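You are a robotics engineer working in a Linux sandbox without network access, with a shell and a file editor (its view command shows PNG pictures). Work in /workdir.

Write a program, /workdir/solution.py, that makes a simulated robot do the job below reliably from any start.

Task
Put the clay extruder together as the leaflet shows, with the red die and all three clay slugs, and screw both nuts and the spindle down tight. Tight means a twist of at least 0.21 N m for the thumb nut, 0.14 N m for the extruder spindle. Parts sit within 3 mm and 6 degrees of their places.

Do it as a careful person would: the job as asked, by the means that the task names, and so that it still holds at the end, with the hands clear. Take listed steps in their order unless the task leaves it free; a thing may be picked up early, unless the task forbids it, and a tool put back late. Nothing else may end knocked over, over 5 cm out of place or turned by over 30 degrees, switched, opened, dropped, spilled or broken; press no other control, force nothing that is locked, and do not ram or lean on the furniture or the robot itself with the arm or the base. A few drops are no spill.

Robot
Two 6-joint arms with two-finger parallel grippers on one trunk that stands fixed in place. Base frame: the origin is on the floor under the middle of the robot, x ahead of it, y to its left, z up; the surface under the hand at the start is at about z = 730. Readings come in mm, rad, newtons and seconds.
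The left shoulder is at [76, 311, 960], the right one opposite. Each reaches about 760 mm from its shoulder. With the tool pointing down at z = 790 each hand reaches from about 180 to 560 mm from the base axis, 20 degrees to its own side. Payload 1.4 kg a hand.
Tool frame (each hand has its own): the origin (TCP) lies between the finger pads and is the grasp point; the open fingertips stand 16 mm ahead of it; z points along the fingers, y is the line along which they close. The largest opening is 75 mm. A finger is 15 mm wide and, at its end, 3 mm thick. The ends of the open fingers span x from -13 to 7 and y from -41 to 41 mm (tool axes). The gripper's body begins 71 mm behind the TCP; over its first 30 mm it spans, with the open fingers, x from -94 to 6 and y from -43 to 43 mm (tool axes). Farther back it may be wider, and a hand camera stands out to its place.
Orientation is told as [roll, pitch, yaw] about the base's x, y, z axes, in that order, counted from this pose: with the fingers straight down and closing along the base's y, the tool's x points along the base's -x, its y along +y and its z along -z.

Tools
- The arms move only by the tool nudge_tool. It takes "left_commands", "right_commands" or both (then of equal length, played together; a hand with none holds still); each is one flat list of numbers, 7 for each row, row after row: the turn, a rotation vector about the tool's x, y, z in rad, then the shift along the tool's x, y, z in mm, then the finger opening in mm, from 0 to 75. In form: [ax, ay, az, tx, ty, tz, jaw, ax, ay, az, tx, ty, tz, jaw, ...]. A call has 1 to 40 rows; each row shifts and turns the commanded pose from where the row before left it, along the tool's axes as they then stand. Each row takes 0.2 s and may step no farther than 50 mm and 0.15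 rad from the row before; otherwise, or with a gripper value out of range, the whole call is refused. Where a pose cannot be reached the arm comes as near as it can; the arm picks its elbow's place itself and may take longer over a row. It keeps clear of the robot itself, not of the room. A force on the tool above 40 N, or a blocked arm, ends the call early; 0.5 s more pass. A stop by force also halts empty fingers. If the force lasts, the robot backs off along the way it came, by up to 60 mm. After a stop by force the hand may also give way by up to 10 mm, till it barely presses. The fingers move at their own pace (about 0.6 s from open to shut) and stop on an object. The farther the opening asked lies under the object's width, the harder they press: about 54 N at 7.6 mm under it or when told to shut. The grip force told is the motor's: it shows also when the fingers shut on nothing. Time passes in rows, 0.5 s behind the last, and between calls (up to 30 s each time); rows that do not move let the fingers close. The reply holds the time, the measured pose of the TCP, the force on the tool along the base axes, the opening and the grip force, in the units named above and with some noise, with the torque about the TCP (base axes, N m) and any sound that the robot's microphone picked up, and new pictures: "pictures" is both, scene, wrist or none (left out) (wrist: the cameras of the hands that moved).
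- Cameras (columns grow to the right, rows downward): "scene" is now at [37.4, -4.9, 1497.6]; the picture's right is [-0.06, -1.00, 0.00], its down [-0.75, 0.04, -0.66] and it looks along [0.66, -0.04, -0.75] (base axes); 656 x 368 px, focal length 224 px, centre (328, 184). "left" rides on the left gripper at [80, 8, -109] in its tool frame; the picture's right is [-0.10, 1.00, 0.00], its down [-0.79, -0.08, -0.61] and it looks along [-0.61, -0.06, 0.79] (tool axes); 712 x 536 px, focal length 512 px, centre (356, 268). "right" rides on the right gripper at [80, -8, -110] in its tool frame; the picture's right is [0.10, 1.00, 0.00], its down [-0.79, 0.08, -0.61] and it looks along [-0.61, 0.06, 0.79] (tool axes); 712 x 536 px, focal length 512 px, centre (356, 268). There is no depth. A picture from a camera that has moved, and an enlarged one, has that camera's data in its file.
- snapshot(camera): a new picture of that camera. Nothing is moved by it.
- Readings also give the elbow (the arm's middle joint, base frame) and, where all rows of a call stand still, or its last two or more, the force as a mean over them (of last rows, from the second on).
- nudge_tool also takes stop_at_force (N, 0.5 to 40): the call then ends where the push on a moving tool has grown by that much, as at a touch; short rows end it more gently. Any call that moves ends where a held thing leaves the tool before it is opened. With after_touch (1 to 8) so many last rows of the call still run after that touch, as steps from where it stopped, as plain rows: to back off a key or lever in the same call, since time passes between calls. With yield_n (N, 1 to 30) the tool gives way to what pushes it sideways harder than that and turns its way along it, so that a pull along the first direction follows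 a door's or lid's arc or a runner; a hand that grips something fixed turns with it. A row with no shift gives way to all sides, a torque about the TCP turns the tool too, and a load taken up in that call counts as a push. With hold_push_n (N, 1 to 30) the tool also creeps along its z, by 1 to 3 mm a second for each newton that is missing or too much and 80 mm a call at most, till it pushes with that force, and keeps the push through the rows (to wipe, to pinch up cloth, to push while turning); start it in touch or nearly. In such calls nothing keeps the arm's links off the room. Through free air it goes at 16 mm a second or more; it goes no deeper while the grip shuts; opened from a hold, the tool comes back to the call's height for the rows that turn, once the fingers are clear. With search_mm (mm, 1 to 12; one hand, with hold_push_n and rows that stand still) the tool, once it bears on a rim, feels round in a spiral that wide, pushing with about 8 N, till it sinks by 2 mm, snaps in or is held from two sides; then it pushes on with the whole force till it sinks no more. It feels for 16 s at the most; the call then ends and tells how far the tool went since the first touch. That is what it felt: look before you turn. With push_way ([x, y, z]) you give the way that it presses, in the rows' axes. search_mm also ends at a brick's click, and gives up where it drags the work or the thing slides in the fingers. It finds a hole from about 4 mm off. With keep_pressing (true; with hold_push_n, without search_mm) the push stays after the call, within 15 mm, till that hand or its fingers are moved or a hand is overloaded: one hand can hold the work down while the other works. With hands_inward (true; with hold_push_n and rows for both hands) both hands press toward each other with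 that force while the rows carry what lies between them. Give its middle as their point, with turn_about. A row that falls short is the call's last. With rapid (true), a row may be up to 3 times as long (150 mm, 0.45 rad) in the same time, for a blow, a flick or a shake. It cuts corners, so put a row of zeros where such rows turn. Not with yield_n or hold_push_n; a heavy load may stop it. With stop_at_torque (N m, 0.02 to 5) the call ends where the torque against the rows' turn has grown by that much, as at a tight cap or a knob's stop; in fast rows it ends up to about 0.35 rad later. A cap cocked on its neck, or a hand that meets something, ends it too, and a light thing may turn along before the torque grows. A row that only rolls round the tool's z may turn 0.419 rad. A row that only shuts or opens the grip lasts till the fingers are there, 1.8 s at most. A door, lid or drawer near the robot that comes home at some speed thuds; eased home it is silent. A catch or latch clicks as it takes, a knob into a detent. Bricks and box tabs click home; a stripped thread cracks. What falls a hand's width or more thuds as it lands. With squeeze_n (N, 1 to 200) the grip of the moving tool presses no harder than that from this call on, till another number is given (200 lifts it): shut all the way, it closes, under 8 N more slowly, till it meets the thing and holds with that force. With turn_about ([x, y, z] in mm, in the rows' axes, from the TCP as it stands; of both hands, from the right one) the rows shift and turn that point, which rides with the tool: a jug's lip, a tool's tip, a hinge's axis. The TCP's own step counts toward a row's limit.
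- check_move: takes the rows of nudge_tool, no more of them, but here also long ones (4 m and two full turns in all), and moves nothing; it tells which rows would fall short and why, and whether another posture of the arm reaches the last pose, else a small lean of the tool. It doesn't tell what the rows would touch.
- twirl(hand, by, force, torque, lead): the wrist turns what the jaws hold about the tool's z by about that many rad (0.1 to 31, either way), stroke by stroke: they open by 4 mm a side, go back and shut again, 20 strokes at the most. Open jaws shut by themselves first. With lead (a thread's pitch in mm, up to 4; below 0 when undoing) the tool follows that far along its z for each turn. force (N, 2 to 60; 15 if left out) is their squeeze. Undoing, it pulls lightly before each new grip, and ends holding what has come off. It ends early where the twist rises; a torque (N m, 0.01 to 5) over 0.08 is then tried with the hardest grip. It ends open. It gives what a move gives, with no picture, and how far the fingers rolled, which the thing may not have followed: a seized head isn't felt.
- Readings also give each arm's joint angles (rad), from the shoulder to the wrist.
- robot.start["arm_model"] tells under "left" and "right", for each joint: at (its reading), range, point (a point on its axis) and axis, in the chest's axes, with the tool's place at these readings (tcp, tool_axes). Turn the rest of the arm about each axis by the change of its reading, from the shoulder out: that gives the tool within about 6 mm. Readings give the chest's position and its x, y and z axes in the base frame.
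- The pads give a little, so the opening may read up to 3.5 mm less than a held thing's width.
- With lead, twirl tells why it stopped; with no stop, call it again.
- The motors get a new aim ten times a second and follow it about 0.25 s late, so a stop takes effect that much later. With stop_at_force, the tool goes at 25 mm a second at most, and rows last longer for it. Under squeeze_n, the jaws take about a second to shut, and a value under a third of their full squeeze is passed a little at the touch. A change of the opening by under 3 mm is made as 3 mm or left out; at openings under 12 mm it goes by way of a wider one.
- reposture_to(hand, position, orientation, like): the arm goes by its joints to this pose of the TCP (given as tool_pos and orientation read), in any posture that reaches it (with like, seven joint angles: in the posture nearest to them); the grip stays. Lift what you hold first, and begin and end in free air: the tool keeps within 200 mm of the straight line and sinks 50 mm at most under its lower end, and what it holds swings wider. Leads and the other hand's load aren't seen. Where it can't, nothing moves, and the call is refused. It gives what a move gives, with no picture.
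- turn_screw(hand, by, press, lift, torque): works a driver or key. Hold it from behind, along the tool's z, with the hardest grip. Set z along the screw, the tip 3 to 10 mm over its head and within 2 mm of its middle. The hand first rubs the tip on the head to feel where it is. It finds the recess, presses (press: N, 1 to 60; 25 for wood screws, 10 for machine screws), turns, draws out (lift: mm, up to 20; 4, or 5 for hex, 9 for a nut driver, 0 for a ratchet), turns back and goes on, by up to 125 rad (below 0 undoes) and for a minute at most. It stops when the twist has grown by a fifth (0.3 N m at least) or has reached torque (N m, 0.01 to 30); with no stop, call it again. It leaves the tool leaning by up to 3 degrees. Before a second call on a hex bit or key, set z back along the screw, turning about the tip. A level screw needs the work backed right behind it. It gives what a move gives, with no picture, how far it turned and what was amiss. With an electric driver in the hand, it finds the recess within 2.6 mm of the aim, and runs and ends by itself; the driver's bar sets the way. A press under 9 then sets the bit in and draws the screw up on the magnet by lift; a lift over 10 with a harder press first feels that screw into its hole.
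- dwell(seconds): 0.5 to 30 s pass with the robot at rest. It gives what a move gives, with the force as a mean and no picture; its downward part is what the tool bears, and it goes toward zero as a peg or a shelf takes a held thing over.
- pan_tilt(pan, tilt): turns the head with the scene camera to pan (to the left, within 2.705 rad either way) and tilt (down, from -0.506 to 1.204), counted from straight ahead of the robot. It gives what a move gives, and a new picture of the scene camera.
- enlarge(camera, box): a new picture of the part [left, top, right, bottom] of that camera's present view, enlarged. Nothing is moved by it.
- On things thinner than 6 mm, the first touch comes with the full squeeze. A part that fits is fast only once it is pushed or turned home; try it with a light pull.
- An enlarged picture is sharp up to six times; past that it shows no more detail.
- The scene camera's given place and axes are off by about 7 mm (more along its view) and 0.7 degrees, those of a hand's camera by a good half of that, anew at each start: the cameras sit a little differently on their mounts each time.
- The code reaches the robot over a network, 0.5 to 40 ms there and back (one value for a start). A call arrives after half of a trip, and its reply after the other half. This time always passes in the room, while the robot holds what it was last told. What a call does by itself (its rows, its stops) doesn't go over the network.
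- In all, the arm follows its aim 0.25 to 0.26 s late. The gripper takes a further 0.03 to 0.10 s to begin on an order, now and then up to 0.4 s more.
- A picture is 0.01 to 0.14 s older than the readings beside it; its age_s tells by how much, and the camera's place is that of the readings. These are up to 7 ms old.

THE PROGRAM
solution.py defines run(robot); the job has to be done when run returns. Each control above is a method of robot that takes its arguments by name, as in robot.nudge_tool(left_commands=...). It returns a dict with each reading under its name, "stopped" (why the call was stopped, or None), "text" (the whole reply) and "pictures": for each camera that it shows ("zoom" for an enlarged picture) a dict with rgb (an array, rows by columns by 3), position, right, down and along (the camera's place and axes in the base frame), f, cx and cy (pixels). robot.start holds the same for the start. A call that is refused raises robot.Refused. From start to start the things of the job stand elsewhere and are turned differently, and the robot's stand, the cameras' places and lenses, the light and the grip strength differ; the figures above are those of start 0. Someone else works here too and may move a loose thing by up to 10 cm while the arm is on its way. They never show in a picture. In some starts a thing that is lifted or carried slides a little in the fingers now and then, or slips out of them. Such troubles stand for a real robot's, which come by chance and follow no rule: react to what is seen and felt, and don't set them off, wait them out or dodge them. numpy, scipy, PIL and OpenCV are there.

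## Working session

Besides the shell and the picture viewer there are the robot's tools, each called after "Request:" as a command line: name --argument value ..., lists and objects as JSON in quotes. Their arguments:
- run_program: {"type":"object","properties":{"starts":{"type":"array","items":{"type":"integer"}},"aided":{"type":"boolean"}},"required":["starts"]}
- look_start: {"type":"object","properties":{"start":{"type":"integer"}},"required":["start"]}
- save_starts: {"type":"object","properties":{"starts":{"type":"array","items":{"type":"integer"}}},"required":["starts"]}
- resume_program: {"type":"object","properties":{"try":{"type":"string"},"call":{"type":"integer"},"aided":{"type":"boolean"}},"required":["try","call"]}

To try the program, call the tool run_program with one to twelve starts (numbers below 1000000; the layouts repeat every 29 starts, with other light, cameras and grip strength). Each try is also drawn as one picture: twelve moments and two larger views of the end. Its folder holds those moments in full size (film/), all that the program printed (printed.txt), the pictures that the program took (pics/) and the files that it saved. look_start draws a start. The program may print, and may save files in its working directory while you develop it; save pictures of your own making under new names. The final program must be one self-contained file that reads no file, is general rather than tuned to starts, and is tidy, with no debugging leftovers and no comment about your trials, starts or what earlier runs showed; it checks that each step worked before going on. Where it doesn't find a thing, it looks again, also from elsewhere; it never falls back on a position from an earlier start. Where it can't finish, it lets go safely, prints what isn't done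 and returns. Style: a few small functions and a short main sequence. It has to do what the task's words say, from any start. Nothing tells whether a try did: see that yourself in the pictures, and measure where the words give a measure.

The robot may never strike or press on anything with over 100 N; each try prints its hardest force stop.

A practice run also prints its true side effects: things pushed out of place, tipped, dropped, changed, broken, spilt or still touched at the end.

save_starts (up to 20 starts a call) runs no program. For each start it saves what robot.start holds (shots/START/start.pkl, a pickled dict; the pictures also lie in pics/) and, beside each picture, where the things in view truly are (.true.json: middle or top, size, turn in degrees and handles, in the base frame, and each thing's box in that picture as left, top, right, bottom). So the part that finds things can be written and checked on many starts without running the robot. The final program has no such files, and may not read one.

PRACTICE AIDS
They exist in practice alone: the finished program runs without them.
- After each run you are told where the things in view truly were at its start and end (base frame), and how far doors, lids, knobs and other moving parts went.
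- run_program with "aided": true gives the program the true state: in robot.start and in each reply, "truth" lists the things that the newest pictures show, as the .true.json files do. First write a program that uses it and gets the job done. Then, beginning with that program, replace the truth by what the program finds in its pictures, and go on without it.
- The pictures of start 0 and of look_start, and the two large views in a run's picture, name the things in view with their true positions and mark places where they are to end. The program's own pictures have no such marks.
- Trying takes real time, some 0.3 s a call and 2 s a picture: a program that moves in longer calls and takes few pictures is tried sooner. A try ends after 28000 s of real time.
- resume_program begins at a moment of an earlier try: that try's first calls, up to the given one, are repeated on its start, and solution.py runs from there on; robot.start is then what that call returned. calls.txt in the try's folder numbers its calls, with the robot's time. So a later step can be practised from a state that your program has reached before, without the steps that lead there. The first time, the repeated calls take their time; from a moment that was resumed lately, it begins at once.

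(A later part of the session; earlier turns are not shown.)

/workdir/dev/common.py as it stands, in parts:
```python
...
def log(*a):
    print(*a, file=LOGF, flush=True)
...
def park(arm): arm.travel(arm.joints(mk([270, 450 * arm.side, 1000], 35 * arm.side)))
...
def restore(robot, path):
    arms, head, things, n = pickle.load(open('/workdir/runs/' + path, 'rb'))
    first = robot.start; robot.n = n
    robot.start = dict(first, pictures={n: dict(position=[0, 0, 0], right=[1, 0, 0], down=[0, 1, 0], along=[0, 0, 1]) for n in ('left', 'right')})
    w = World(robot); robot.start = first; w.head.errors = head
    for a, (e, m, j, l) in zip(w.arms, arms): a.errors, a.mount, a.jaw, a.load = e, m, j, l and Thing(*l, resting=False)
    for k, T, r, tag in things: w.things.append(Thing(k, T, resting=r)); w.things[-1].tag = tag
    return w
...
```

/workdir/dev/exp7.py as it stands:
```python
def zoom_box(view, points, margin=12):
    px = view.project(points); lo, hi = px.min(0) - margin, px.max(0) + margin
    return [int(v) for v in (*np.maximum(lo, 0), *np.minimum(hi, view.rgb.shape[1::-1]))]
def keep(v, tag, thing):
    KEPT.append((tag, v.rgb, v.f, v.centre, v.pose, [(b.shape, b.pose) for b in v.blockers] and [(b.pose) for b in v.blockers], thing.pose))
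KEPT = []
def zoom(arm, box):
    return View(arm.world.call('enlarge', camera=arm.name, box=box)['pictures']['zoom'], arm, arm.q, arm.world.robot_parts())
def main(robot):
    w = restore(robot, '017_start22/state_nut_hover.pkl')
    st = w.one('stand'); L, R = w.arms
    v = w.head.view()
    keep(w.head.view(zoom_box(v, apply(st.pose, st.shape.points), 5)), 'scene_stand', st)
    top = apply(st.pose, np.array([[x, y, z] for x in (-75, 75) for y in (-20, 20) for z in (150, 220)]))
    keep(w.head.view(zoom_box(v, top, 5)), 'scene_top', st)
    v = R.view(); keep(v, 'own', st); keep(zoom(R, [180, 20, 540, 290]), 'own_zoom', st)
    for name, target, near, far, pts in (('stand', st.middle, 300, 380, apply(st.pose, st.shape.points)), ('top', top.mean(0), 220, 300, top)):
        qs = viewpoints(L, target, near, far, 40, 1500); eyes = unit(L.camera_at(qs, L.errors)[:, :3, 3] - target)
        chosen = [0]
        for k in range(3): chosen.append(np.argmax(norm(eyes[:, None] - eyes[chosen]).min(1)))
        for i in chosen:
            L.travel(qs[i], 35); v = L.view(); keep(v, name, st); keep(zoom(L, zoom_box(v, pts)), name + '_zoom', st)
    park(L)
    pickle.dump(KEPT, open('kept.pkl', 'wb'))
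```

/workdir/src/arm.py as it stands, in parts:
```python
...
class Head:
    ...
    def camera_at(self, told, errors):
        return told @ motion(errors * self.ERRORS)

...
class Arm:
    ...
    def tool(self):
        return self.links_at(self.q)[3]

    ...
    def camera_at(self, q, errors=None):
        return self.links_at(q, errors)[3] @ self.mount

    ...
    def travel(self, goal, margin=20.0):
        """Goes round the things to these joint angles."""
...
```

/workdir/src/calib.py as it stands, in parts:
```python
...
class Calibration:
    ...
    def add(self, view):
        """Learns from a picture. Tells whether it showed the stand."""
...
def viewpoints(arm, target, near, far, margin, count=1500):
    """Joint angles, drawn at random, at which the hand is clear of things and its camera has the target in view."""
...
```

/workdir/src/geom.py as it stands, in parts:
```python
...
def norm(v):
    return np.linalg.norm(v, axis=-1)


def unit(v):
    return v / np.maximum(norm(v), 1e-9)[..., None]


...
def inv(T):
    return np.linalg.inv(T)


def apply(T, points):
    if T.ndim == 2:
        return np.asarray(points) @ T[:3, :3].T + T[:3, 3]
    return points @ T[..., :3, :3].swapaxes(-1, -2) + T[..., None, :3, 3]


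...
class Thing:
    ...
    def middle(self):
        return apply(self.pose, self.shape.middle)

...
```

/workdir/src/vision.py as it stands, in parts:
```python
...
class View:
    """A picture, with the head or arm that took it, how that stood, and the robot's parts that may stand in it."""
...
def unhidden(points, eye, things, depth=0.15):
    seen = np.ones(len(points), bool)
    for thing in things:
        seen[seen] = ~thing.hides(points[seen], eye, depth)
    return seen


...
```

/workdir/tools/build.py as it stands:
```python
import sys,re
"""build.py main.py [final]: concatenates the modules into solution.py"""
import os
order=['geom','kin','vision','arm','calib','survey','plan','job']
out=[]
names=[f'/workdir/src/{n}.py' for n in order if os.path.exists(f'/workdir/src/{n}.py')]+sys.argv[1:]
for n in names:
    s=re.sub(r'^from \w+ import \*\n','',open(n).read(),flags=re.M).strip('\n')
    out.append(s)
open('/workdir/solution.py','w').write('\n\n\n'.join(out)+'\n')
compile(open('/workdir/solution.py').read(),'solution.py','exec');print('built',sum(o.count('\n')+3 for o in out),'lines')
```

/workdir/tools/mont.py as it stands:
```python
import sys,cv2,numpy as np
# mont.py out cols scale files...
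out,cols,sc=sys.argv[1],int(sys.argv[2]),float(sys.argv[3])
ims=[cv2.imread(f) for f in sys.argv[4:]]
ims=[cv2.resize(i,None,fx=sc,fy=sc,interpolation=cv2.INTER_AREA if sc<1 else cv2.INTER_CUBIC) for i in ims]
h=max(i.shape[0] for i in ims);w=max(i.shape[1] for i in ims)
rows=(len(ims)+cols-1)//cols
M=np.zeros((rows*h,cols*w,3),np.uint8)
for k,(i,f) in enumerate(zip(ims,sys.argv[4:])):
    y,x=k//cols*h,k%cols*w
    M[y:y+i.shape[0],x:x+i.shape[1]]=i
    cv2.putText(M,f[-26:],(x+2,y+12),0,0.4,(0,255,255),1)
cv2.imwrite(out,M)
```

Request:
resume_program --try "017_start22" --call 270 --aided true

```text
start 22: the program ran to its end; ended at 372 s after 30 calls; force stops 0; side effects: extruder nut is still touched; picture: runs/018_start22/film.png
truly, at the start (base frame, mm): extruder stand middle [470.0, -35.0, 834.0], turned -90.0 degrees; extruder die middle [514.0, 345.0, 737.0], turned 115.0 degrees; extruder barrel middle [412.0, 181.0, 784.0], turned -1.0 degrees; clay slug middle [561.0, 67.0, 753.0], turned -175.0 degrees; clay slug middle [474.0, 78.0, 753.0], turned -179.0 degrees; clay slug middle [556.0, 180.0, 753.0], turned -168.0 degrees; extruder piston middle [471.0, -280.0, 753.0], turned 167.0 degrees; extruder yoke middle [544.0, -261.0, 752.0], turned -108.0 degrees; thumb nut middle [364.0, -80.0, 751.0], turned -88.0 degrees; thumb nut middle [552.0, -101.0, 751.0], turned 1.0 degrees; extruder spindle middle [343.0, -333.0, 745.0], turned 148.0 degrees; extruder die middle [394.0, 258.0, 749.0], turned -90.0 degrees; extruder board middle [470.0, -35.0, 753.0], turned -90.0 degrees; extruder die middle [546.0, 258.0, 749.0], turned -90.0 degrees
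truly, at the end (base frame, mm): extruder stand middle [470.0, -35.0, 834.0], turned -90.0 degrees; extruder barrel middle [470.0, -34.0, 841.0], turned -40.0 degrees; extruder piston middle [470.0, -34.0, 886.0], turned -72.0 degrees; extruder yoke middle [470.0, -35.0, 912.0], turned -90.0 degrees; thumb nut middle [472.0, -87.0, 944.0], turned -83.0 degrees; extruder spindle middle [343.0, -333.0, 745.0], turned 146.0 degrees; extruder board middle [470.0, -35.0, 753.0], turned -90.0 degrees; leaflet middle [778.0, -114.0, 863.0], turned -87.0 degrees; extruder die middle [394.0, 258.0, 749.0], turned -90.0 degrees; extruder die middle [546.0, 258.0, 749.0], turned -90.0 degrees
```

```bash
cd /workdir && python tools/mont.py /tmp/m.png 3 0.8 runs/018_start22/pics/*zoom.png
```

```text
(no output)
```

View /tmp/m.png

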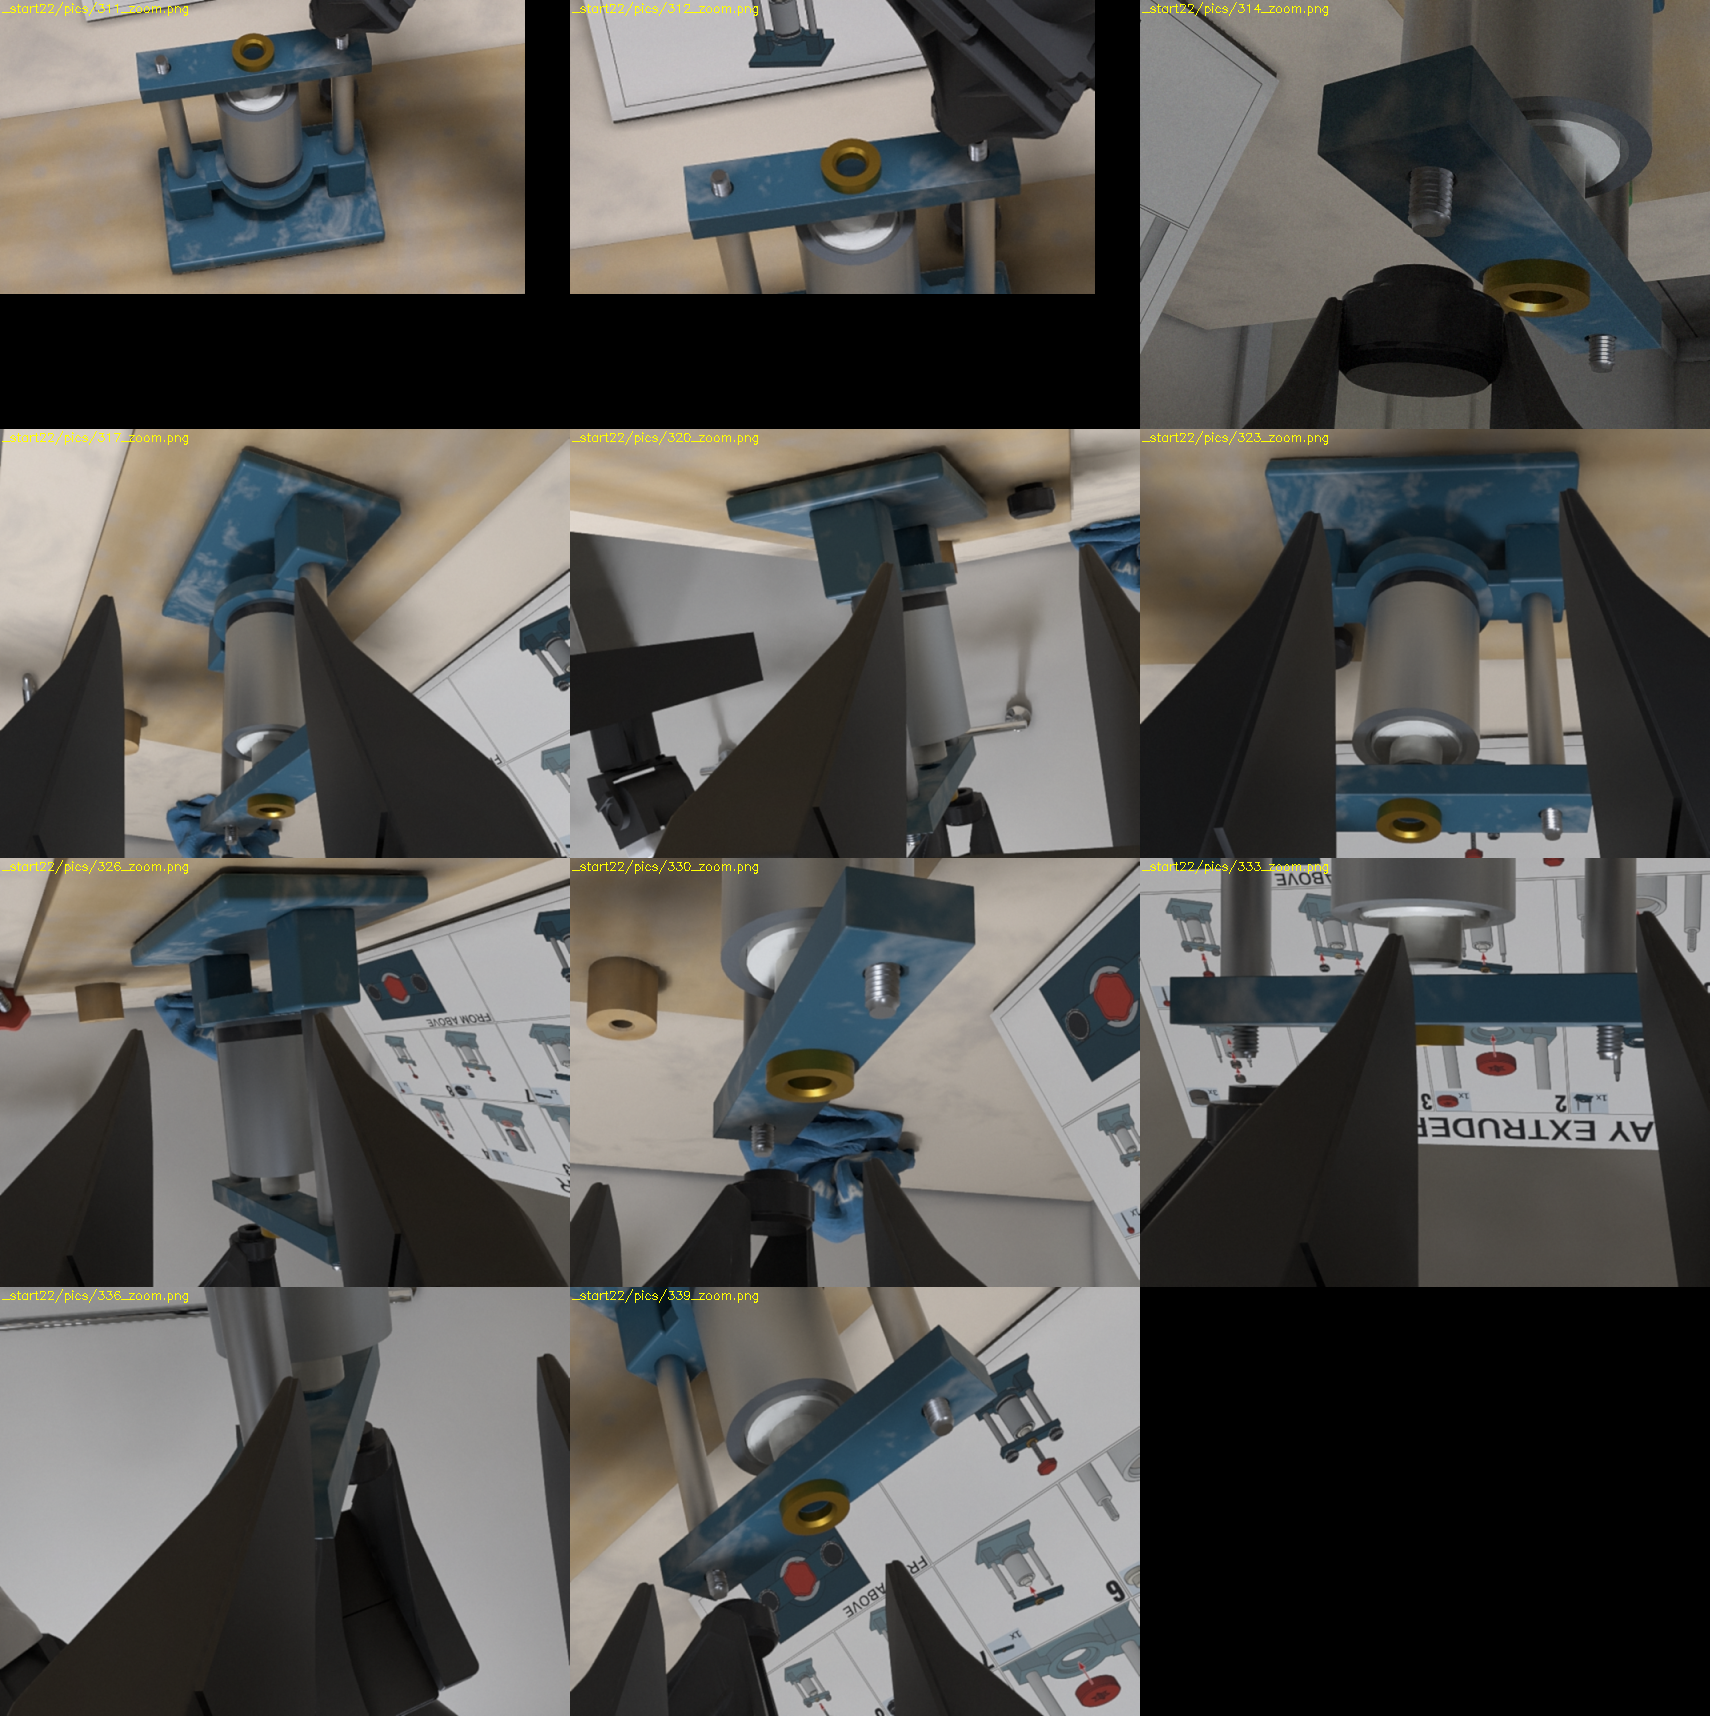

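```bash
cd /workdir && python - <<'E'
s=open('dev/exp7.py').read()
s=s[:s.index('def main')]+'''def main(robot):
    w = restore(robot, '014_start22/state_cal.pkl')
    done = set()
    for th in list(w.things):
        if th.kind in done or th.kind in ('table', 'leaflet', 'board'): continue
        done.add(th.kind)
        arm = w.arms[th.middle[1] < -50]
        for o in w.arms:
            if o is not arm and o.tool[0, 3] > 300: park(o)
        pts = apply(th.pose, th.shape.points)
        if th.kind == 'spindle': pts = th.middle + np.array(list(itertools.product((-55, 55), (-55, 55), (-10, 25))))
        near, far = (300, 380) if th.kind == 'stand' else (220, 300)
        qs = viewpoints(arm, th.middle, near, far, 35, 1500); cams = arm.camera_at(qs, arm.errors)
        ok = [unhidden(pts[::20], c[:3, 3], [t for t in w.things if t is not th and t.kind not in ('table', 'board')]).all() and abs(apply(inv(c), th.middle)[0]) < 20 and apply(inv(c), th.middle)[1] < -10 for c in cams]
        qs = qs[ok]; eyes = unit(cams[ok][:, :3, 3] - th.middle); log(th.kind, len(qs))
        chosen = [eyes[:, 2].argmin(), eyes[:, 2].argmax()]
        for k in range(4 if th.kind == 'stand' else 2 if th.kind == 'spindle' else 1): chosen.append(np.argmax(norm(eyes[:, None] - eyes[chosen]).min(1)))
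        for i in chosen:
            arm.travel(qs[i], 30)
            v = View(dict(rgb=np.zeros((536, 712, 3), np.uint8), f=512, cx=356, cy=268), arm, arm.q, [])
            keep(zoom(arm, zoom_box(v, pts, 18)), th.kind, th)
    for o in w.arms: park(o)
    pickle.dump(KEPT, open('kept.pkl', 'wb'))
'''
open('dev/exp8.py','w').write(s)
E
python tools/build.py dev/common.py dev/exp8.py
```

```text
built 1091 lines
```

Request:
resume_program --try "014_start22" --call 34 --aided true

```text
start 22: the program ran to its end; ended at 57 s after 0 calls; force stops 0; side effects: none; picture: runs/019_start22/film.png
truly, at the start (base frame, mm): extruder stand middle [470.0, -35.0, 834.0], turned -90.0 degrees; extruder die middle [514.0, 345.0, 737.0], turned 115.0 degrees; extruder barrel middle [412.0, 181.0, 784.0], turned -1.0 degrees; clay slug middle [561.0, 67.0, 753.0], turned -175.0 degrees; clay slug middle [474.0, 78.0, 753.0], turned -179.0 degrees; clay slug middle [556.0, 180.0, 753.0], turned -168.0 degrees; extruder piston middle [471.0, -280.0, 753.0], turned 167.0 degrees; extruder yoke middle [544.0, -261.0, 752.0], turned -108.0 degrees; thumb nut middle [364.0, -80.0, 751.0], turned -88.0 degrees; thumb nut middle [552.0, -101.0, 751.0], turned 1.0 degrees; extruder spindle middle [343.0, -333.0, 745.0], turned 148.0 degrees; extruder die middle [394.0, 258.0, 749.0], turned -90.0 degrees; extruder board middle [470.0, -35.0, 753.0], turned -90.0 degrees; extruder die middle [546.0, 258.0, 749.0], turned -90.0 degrees
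truly, at the end (base frame, mm): extruder stand middle [470.0, -35.0, 834.0], turned -90.0 degrees; extruder die middle [514.0, 345.0, 737.0], turned 115.0 degrees; extruder barrel middle [412.0, 181.0, 784.0], turned -1.0 degrees; clay slug middle [561.0, 67.0, 753.0], turned -175.0 degrees; clay slug middle [474.0, 78.0, 753.0], turned -179.0 degrees; clay slug middle [556.0, 180.0, 753.0], turned -168.0 degrees; extruder piston middle [471.0, -280.0, 753.0], turned 167.0 degrees; extruder yoke middle [544.0, -261.0, 752.0], turned -108.0 degrees; thumb nut middle [364.0, -80.0, 751.0], turned -88.0 degrees; extruder spindle middle [343.0, -333.0, 745.0], turned 148.0 degrees; extruder die middle [394.0, 258.0, 749.0], turned -90.0 degrees; extruder die middle [546.0, 258.0, 749.0], turned -90.0 degrees
Traceback (most recent call last):
  File "solution.py", line 1016, in run
    try: main(p)
         ~~~~^^^
  File "solution.py", line 1073, in main
    arm = w.arms[th.middle[1] < -50]
          ~~~~~~^^^^^^^^^^^^^^^^^^^^
TypeError: list indices must be integers or slices, not numpy.bool
```

```bash
cd /workdir && ls runs/019_start22/pics/*zoom.png | wc -l; python tools/mont.py /tmp/m.png 6 0.42 runs/019_start22/pics/*zoom.png
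```

```text
0ls: cannot access 'runs/019_start22/pics/*zoom.png': No such file or directory
[ WARN:0@0.011] global loadsave.cpp:275 findDecoder imread_('runs/019_start22/pics/*zoom.png'): can't open/read file: check file path/integrity
Traceback (most recent call last):
  File "/workdir/tools/mont.py", line 5, in <module>
    ims=[cv2.resize(i,None,fx=sc,fy=sc,interpolation=cv2.INTER_AREA if sc<1 else cv2.INTER_CUBIC) for i in ims]
         ~~~~~~~~~~^^^^^^^^^^^^^^^^^^^^^^^^^^^^^^^^^^^^^^^^^^^^^^^^^^^^^^^^^^^^^^^^^^^^^^^^^^^^^^
cv2.error: OpenCV(4.12.0) /io/opencv/modules/imgproc/src/resize.cpp:4208: error: (-215:Assertion failed) !ssize.empty() in function 'resize'
```

View /tmp/m.png

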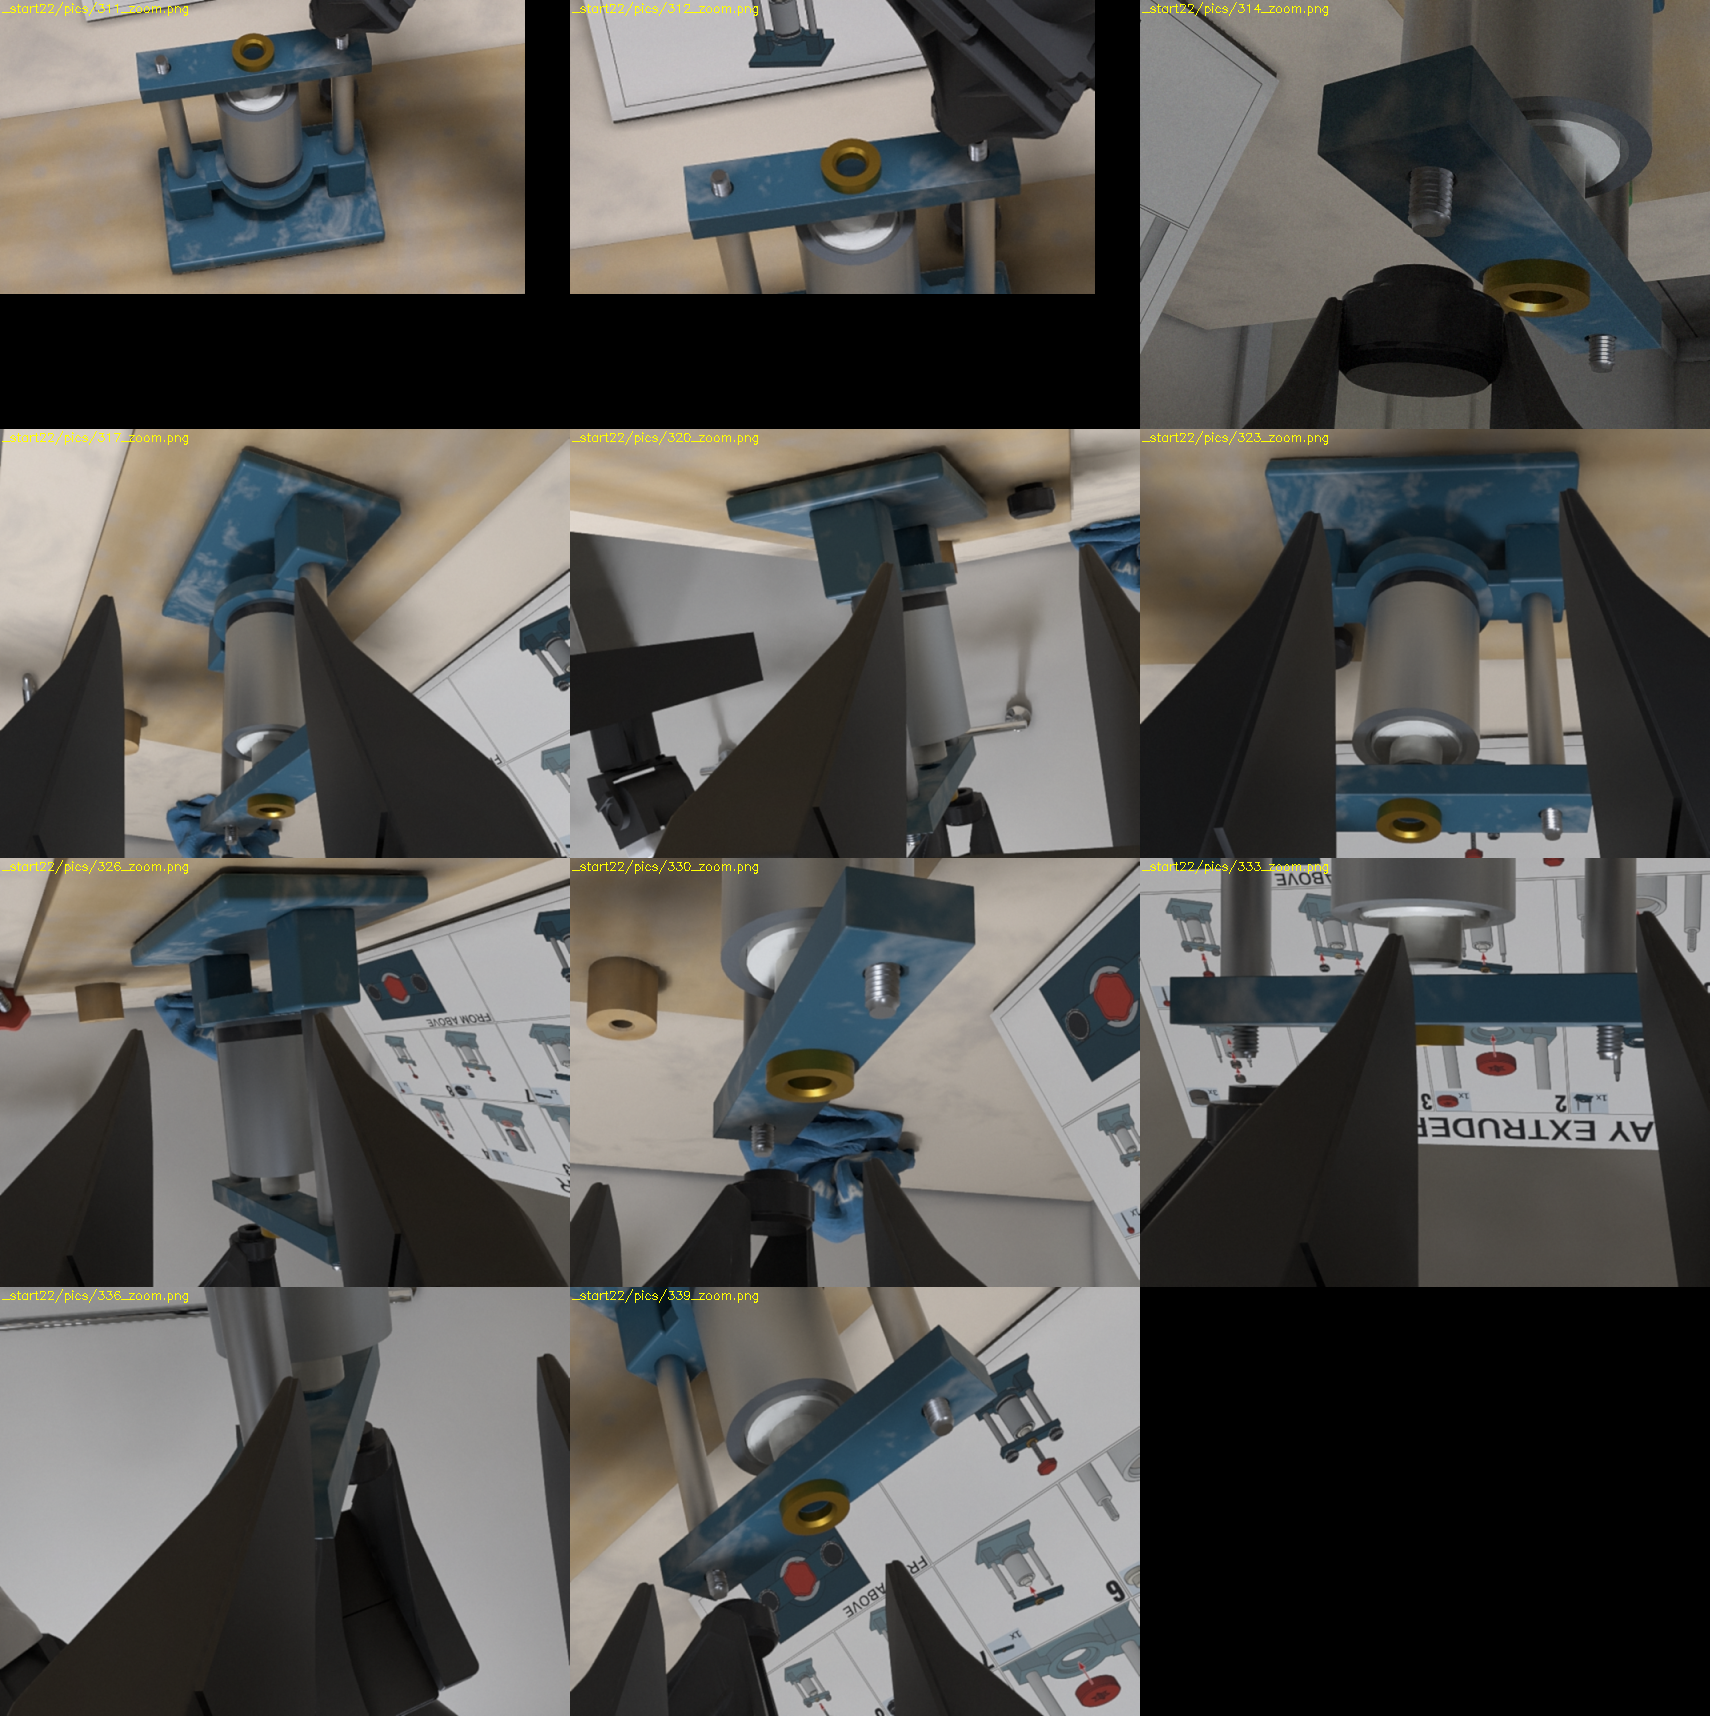

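```bash
cd /workdir && sed -i 's/w.arms\[th.middle\[1\] < -50\]/w.arms[int(th.middle[1] < -50)]/' dev/exp8.py && python tools/build.py dev/common.py dev/exp8.py
```

```text
built 1091 lines
```

Request:
resume_program --try "014_start22" --call 34 --aided true

```text
start 22: the program ran to its end; ended at 197 s after 65 calls; force stops 0; side effects: none; picture: runs/020_start22/film.png
truly, at the start (base frame, mm): extruder stand middle [470.0, -35.0, 834.0], turned -90.0 degrees; extruder die middle [514.0, 345.0, 737.0], turned 115.0 degrees; extruder barrel middle [412.0, 181.0, 784.0], turned -1.0 degrees; clay slug middle [561.0, 67.0, 753.0], turned -175.0 degrees; clay slug middle [474.0, 78.0, 753.0], turned -179.0 degrees; clay slug middle [556.0, 180.0, 753.0], turned -168.0 degrees; extruder piston middle [471.0, -280.0, 753.0], turned 167.0 degrees; extruder yoke middle [544.0, -261.0, 752.0], turned -108.0 degrees; thumb nut middle [364.0, -80.0, 751.0], turned -88.0 degrees; thumb nut middle [552.0, -101.0, 751.0], turned 1.0 degrees; extruder spindle middle [343.0, -333.0, 745.0], turned 148.0 degrees; extruder die middle [394.0, 258.0, 749.0], turned -90.0 degrees; extruder board middle [470.0, -35.0, 753.0], turned -90.0 degrees; extruder die middle [546.0, 258.0, 749.0], turned -90.0 degrees
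truly, at the end (base frame, mm): extruder stand middle [470.0, -35.0, 834.0], turned -90.0 degrees; extruder die middle [514.0, 345.0, 737.0], turned 115.0 degrees; extruder barrel middle [412.0, 181.0, 784.0], turned -1.0 degrees; clay slug middle [561.0, 67.0, 753.0], turned -175.0 degrees; clay slug middle [474.0, 78.0, 753.0], turned -179.0 degrees; clay slug middle [556.0, 180.0, 753.0], turned -168.0 degrees; extruder piston middle [471.0, -280.0, 753.0], turned 167.0 degrees; extruder yoke middle [544.0, -261.0, 752.0], turned -108.0 degrees; thumb nut middle [364.0, -80.0, 751.0], turned -88.0 degrees; extruder spindle middle [343.0, -333.0, 745.0], turned 148.0 degrees; extruder die middle [394.0, 258.0, 749.0], turned -90.0 degrees; extruder die middle [546.0, 258.0, 749.0], turned -90.0 degrees
```

```bash
cd /workdir && ls runs/020_start22/pics/*zoom.png | wc -l; python tools/mont.py /tmp/m.png 6 0.4 runs/020_start22/pics/*zoom.png
```

```text
31
```

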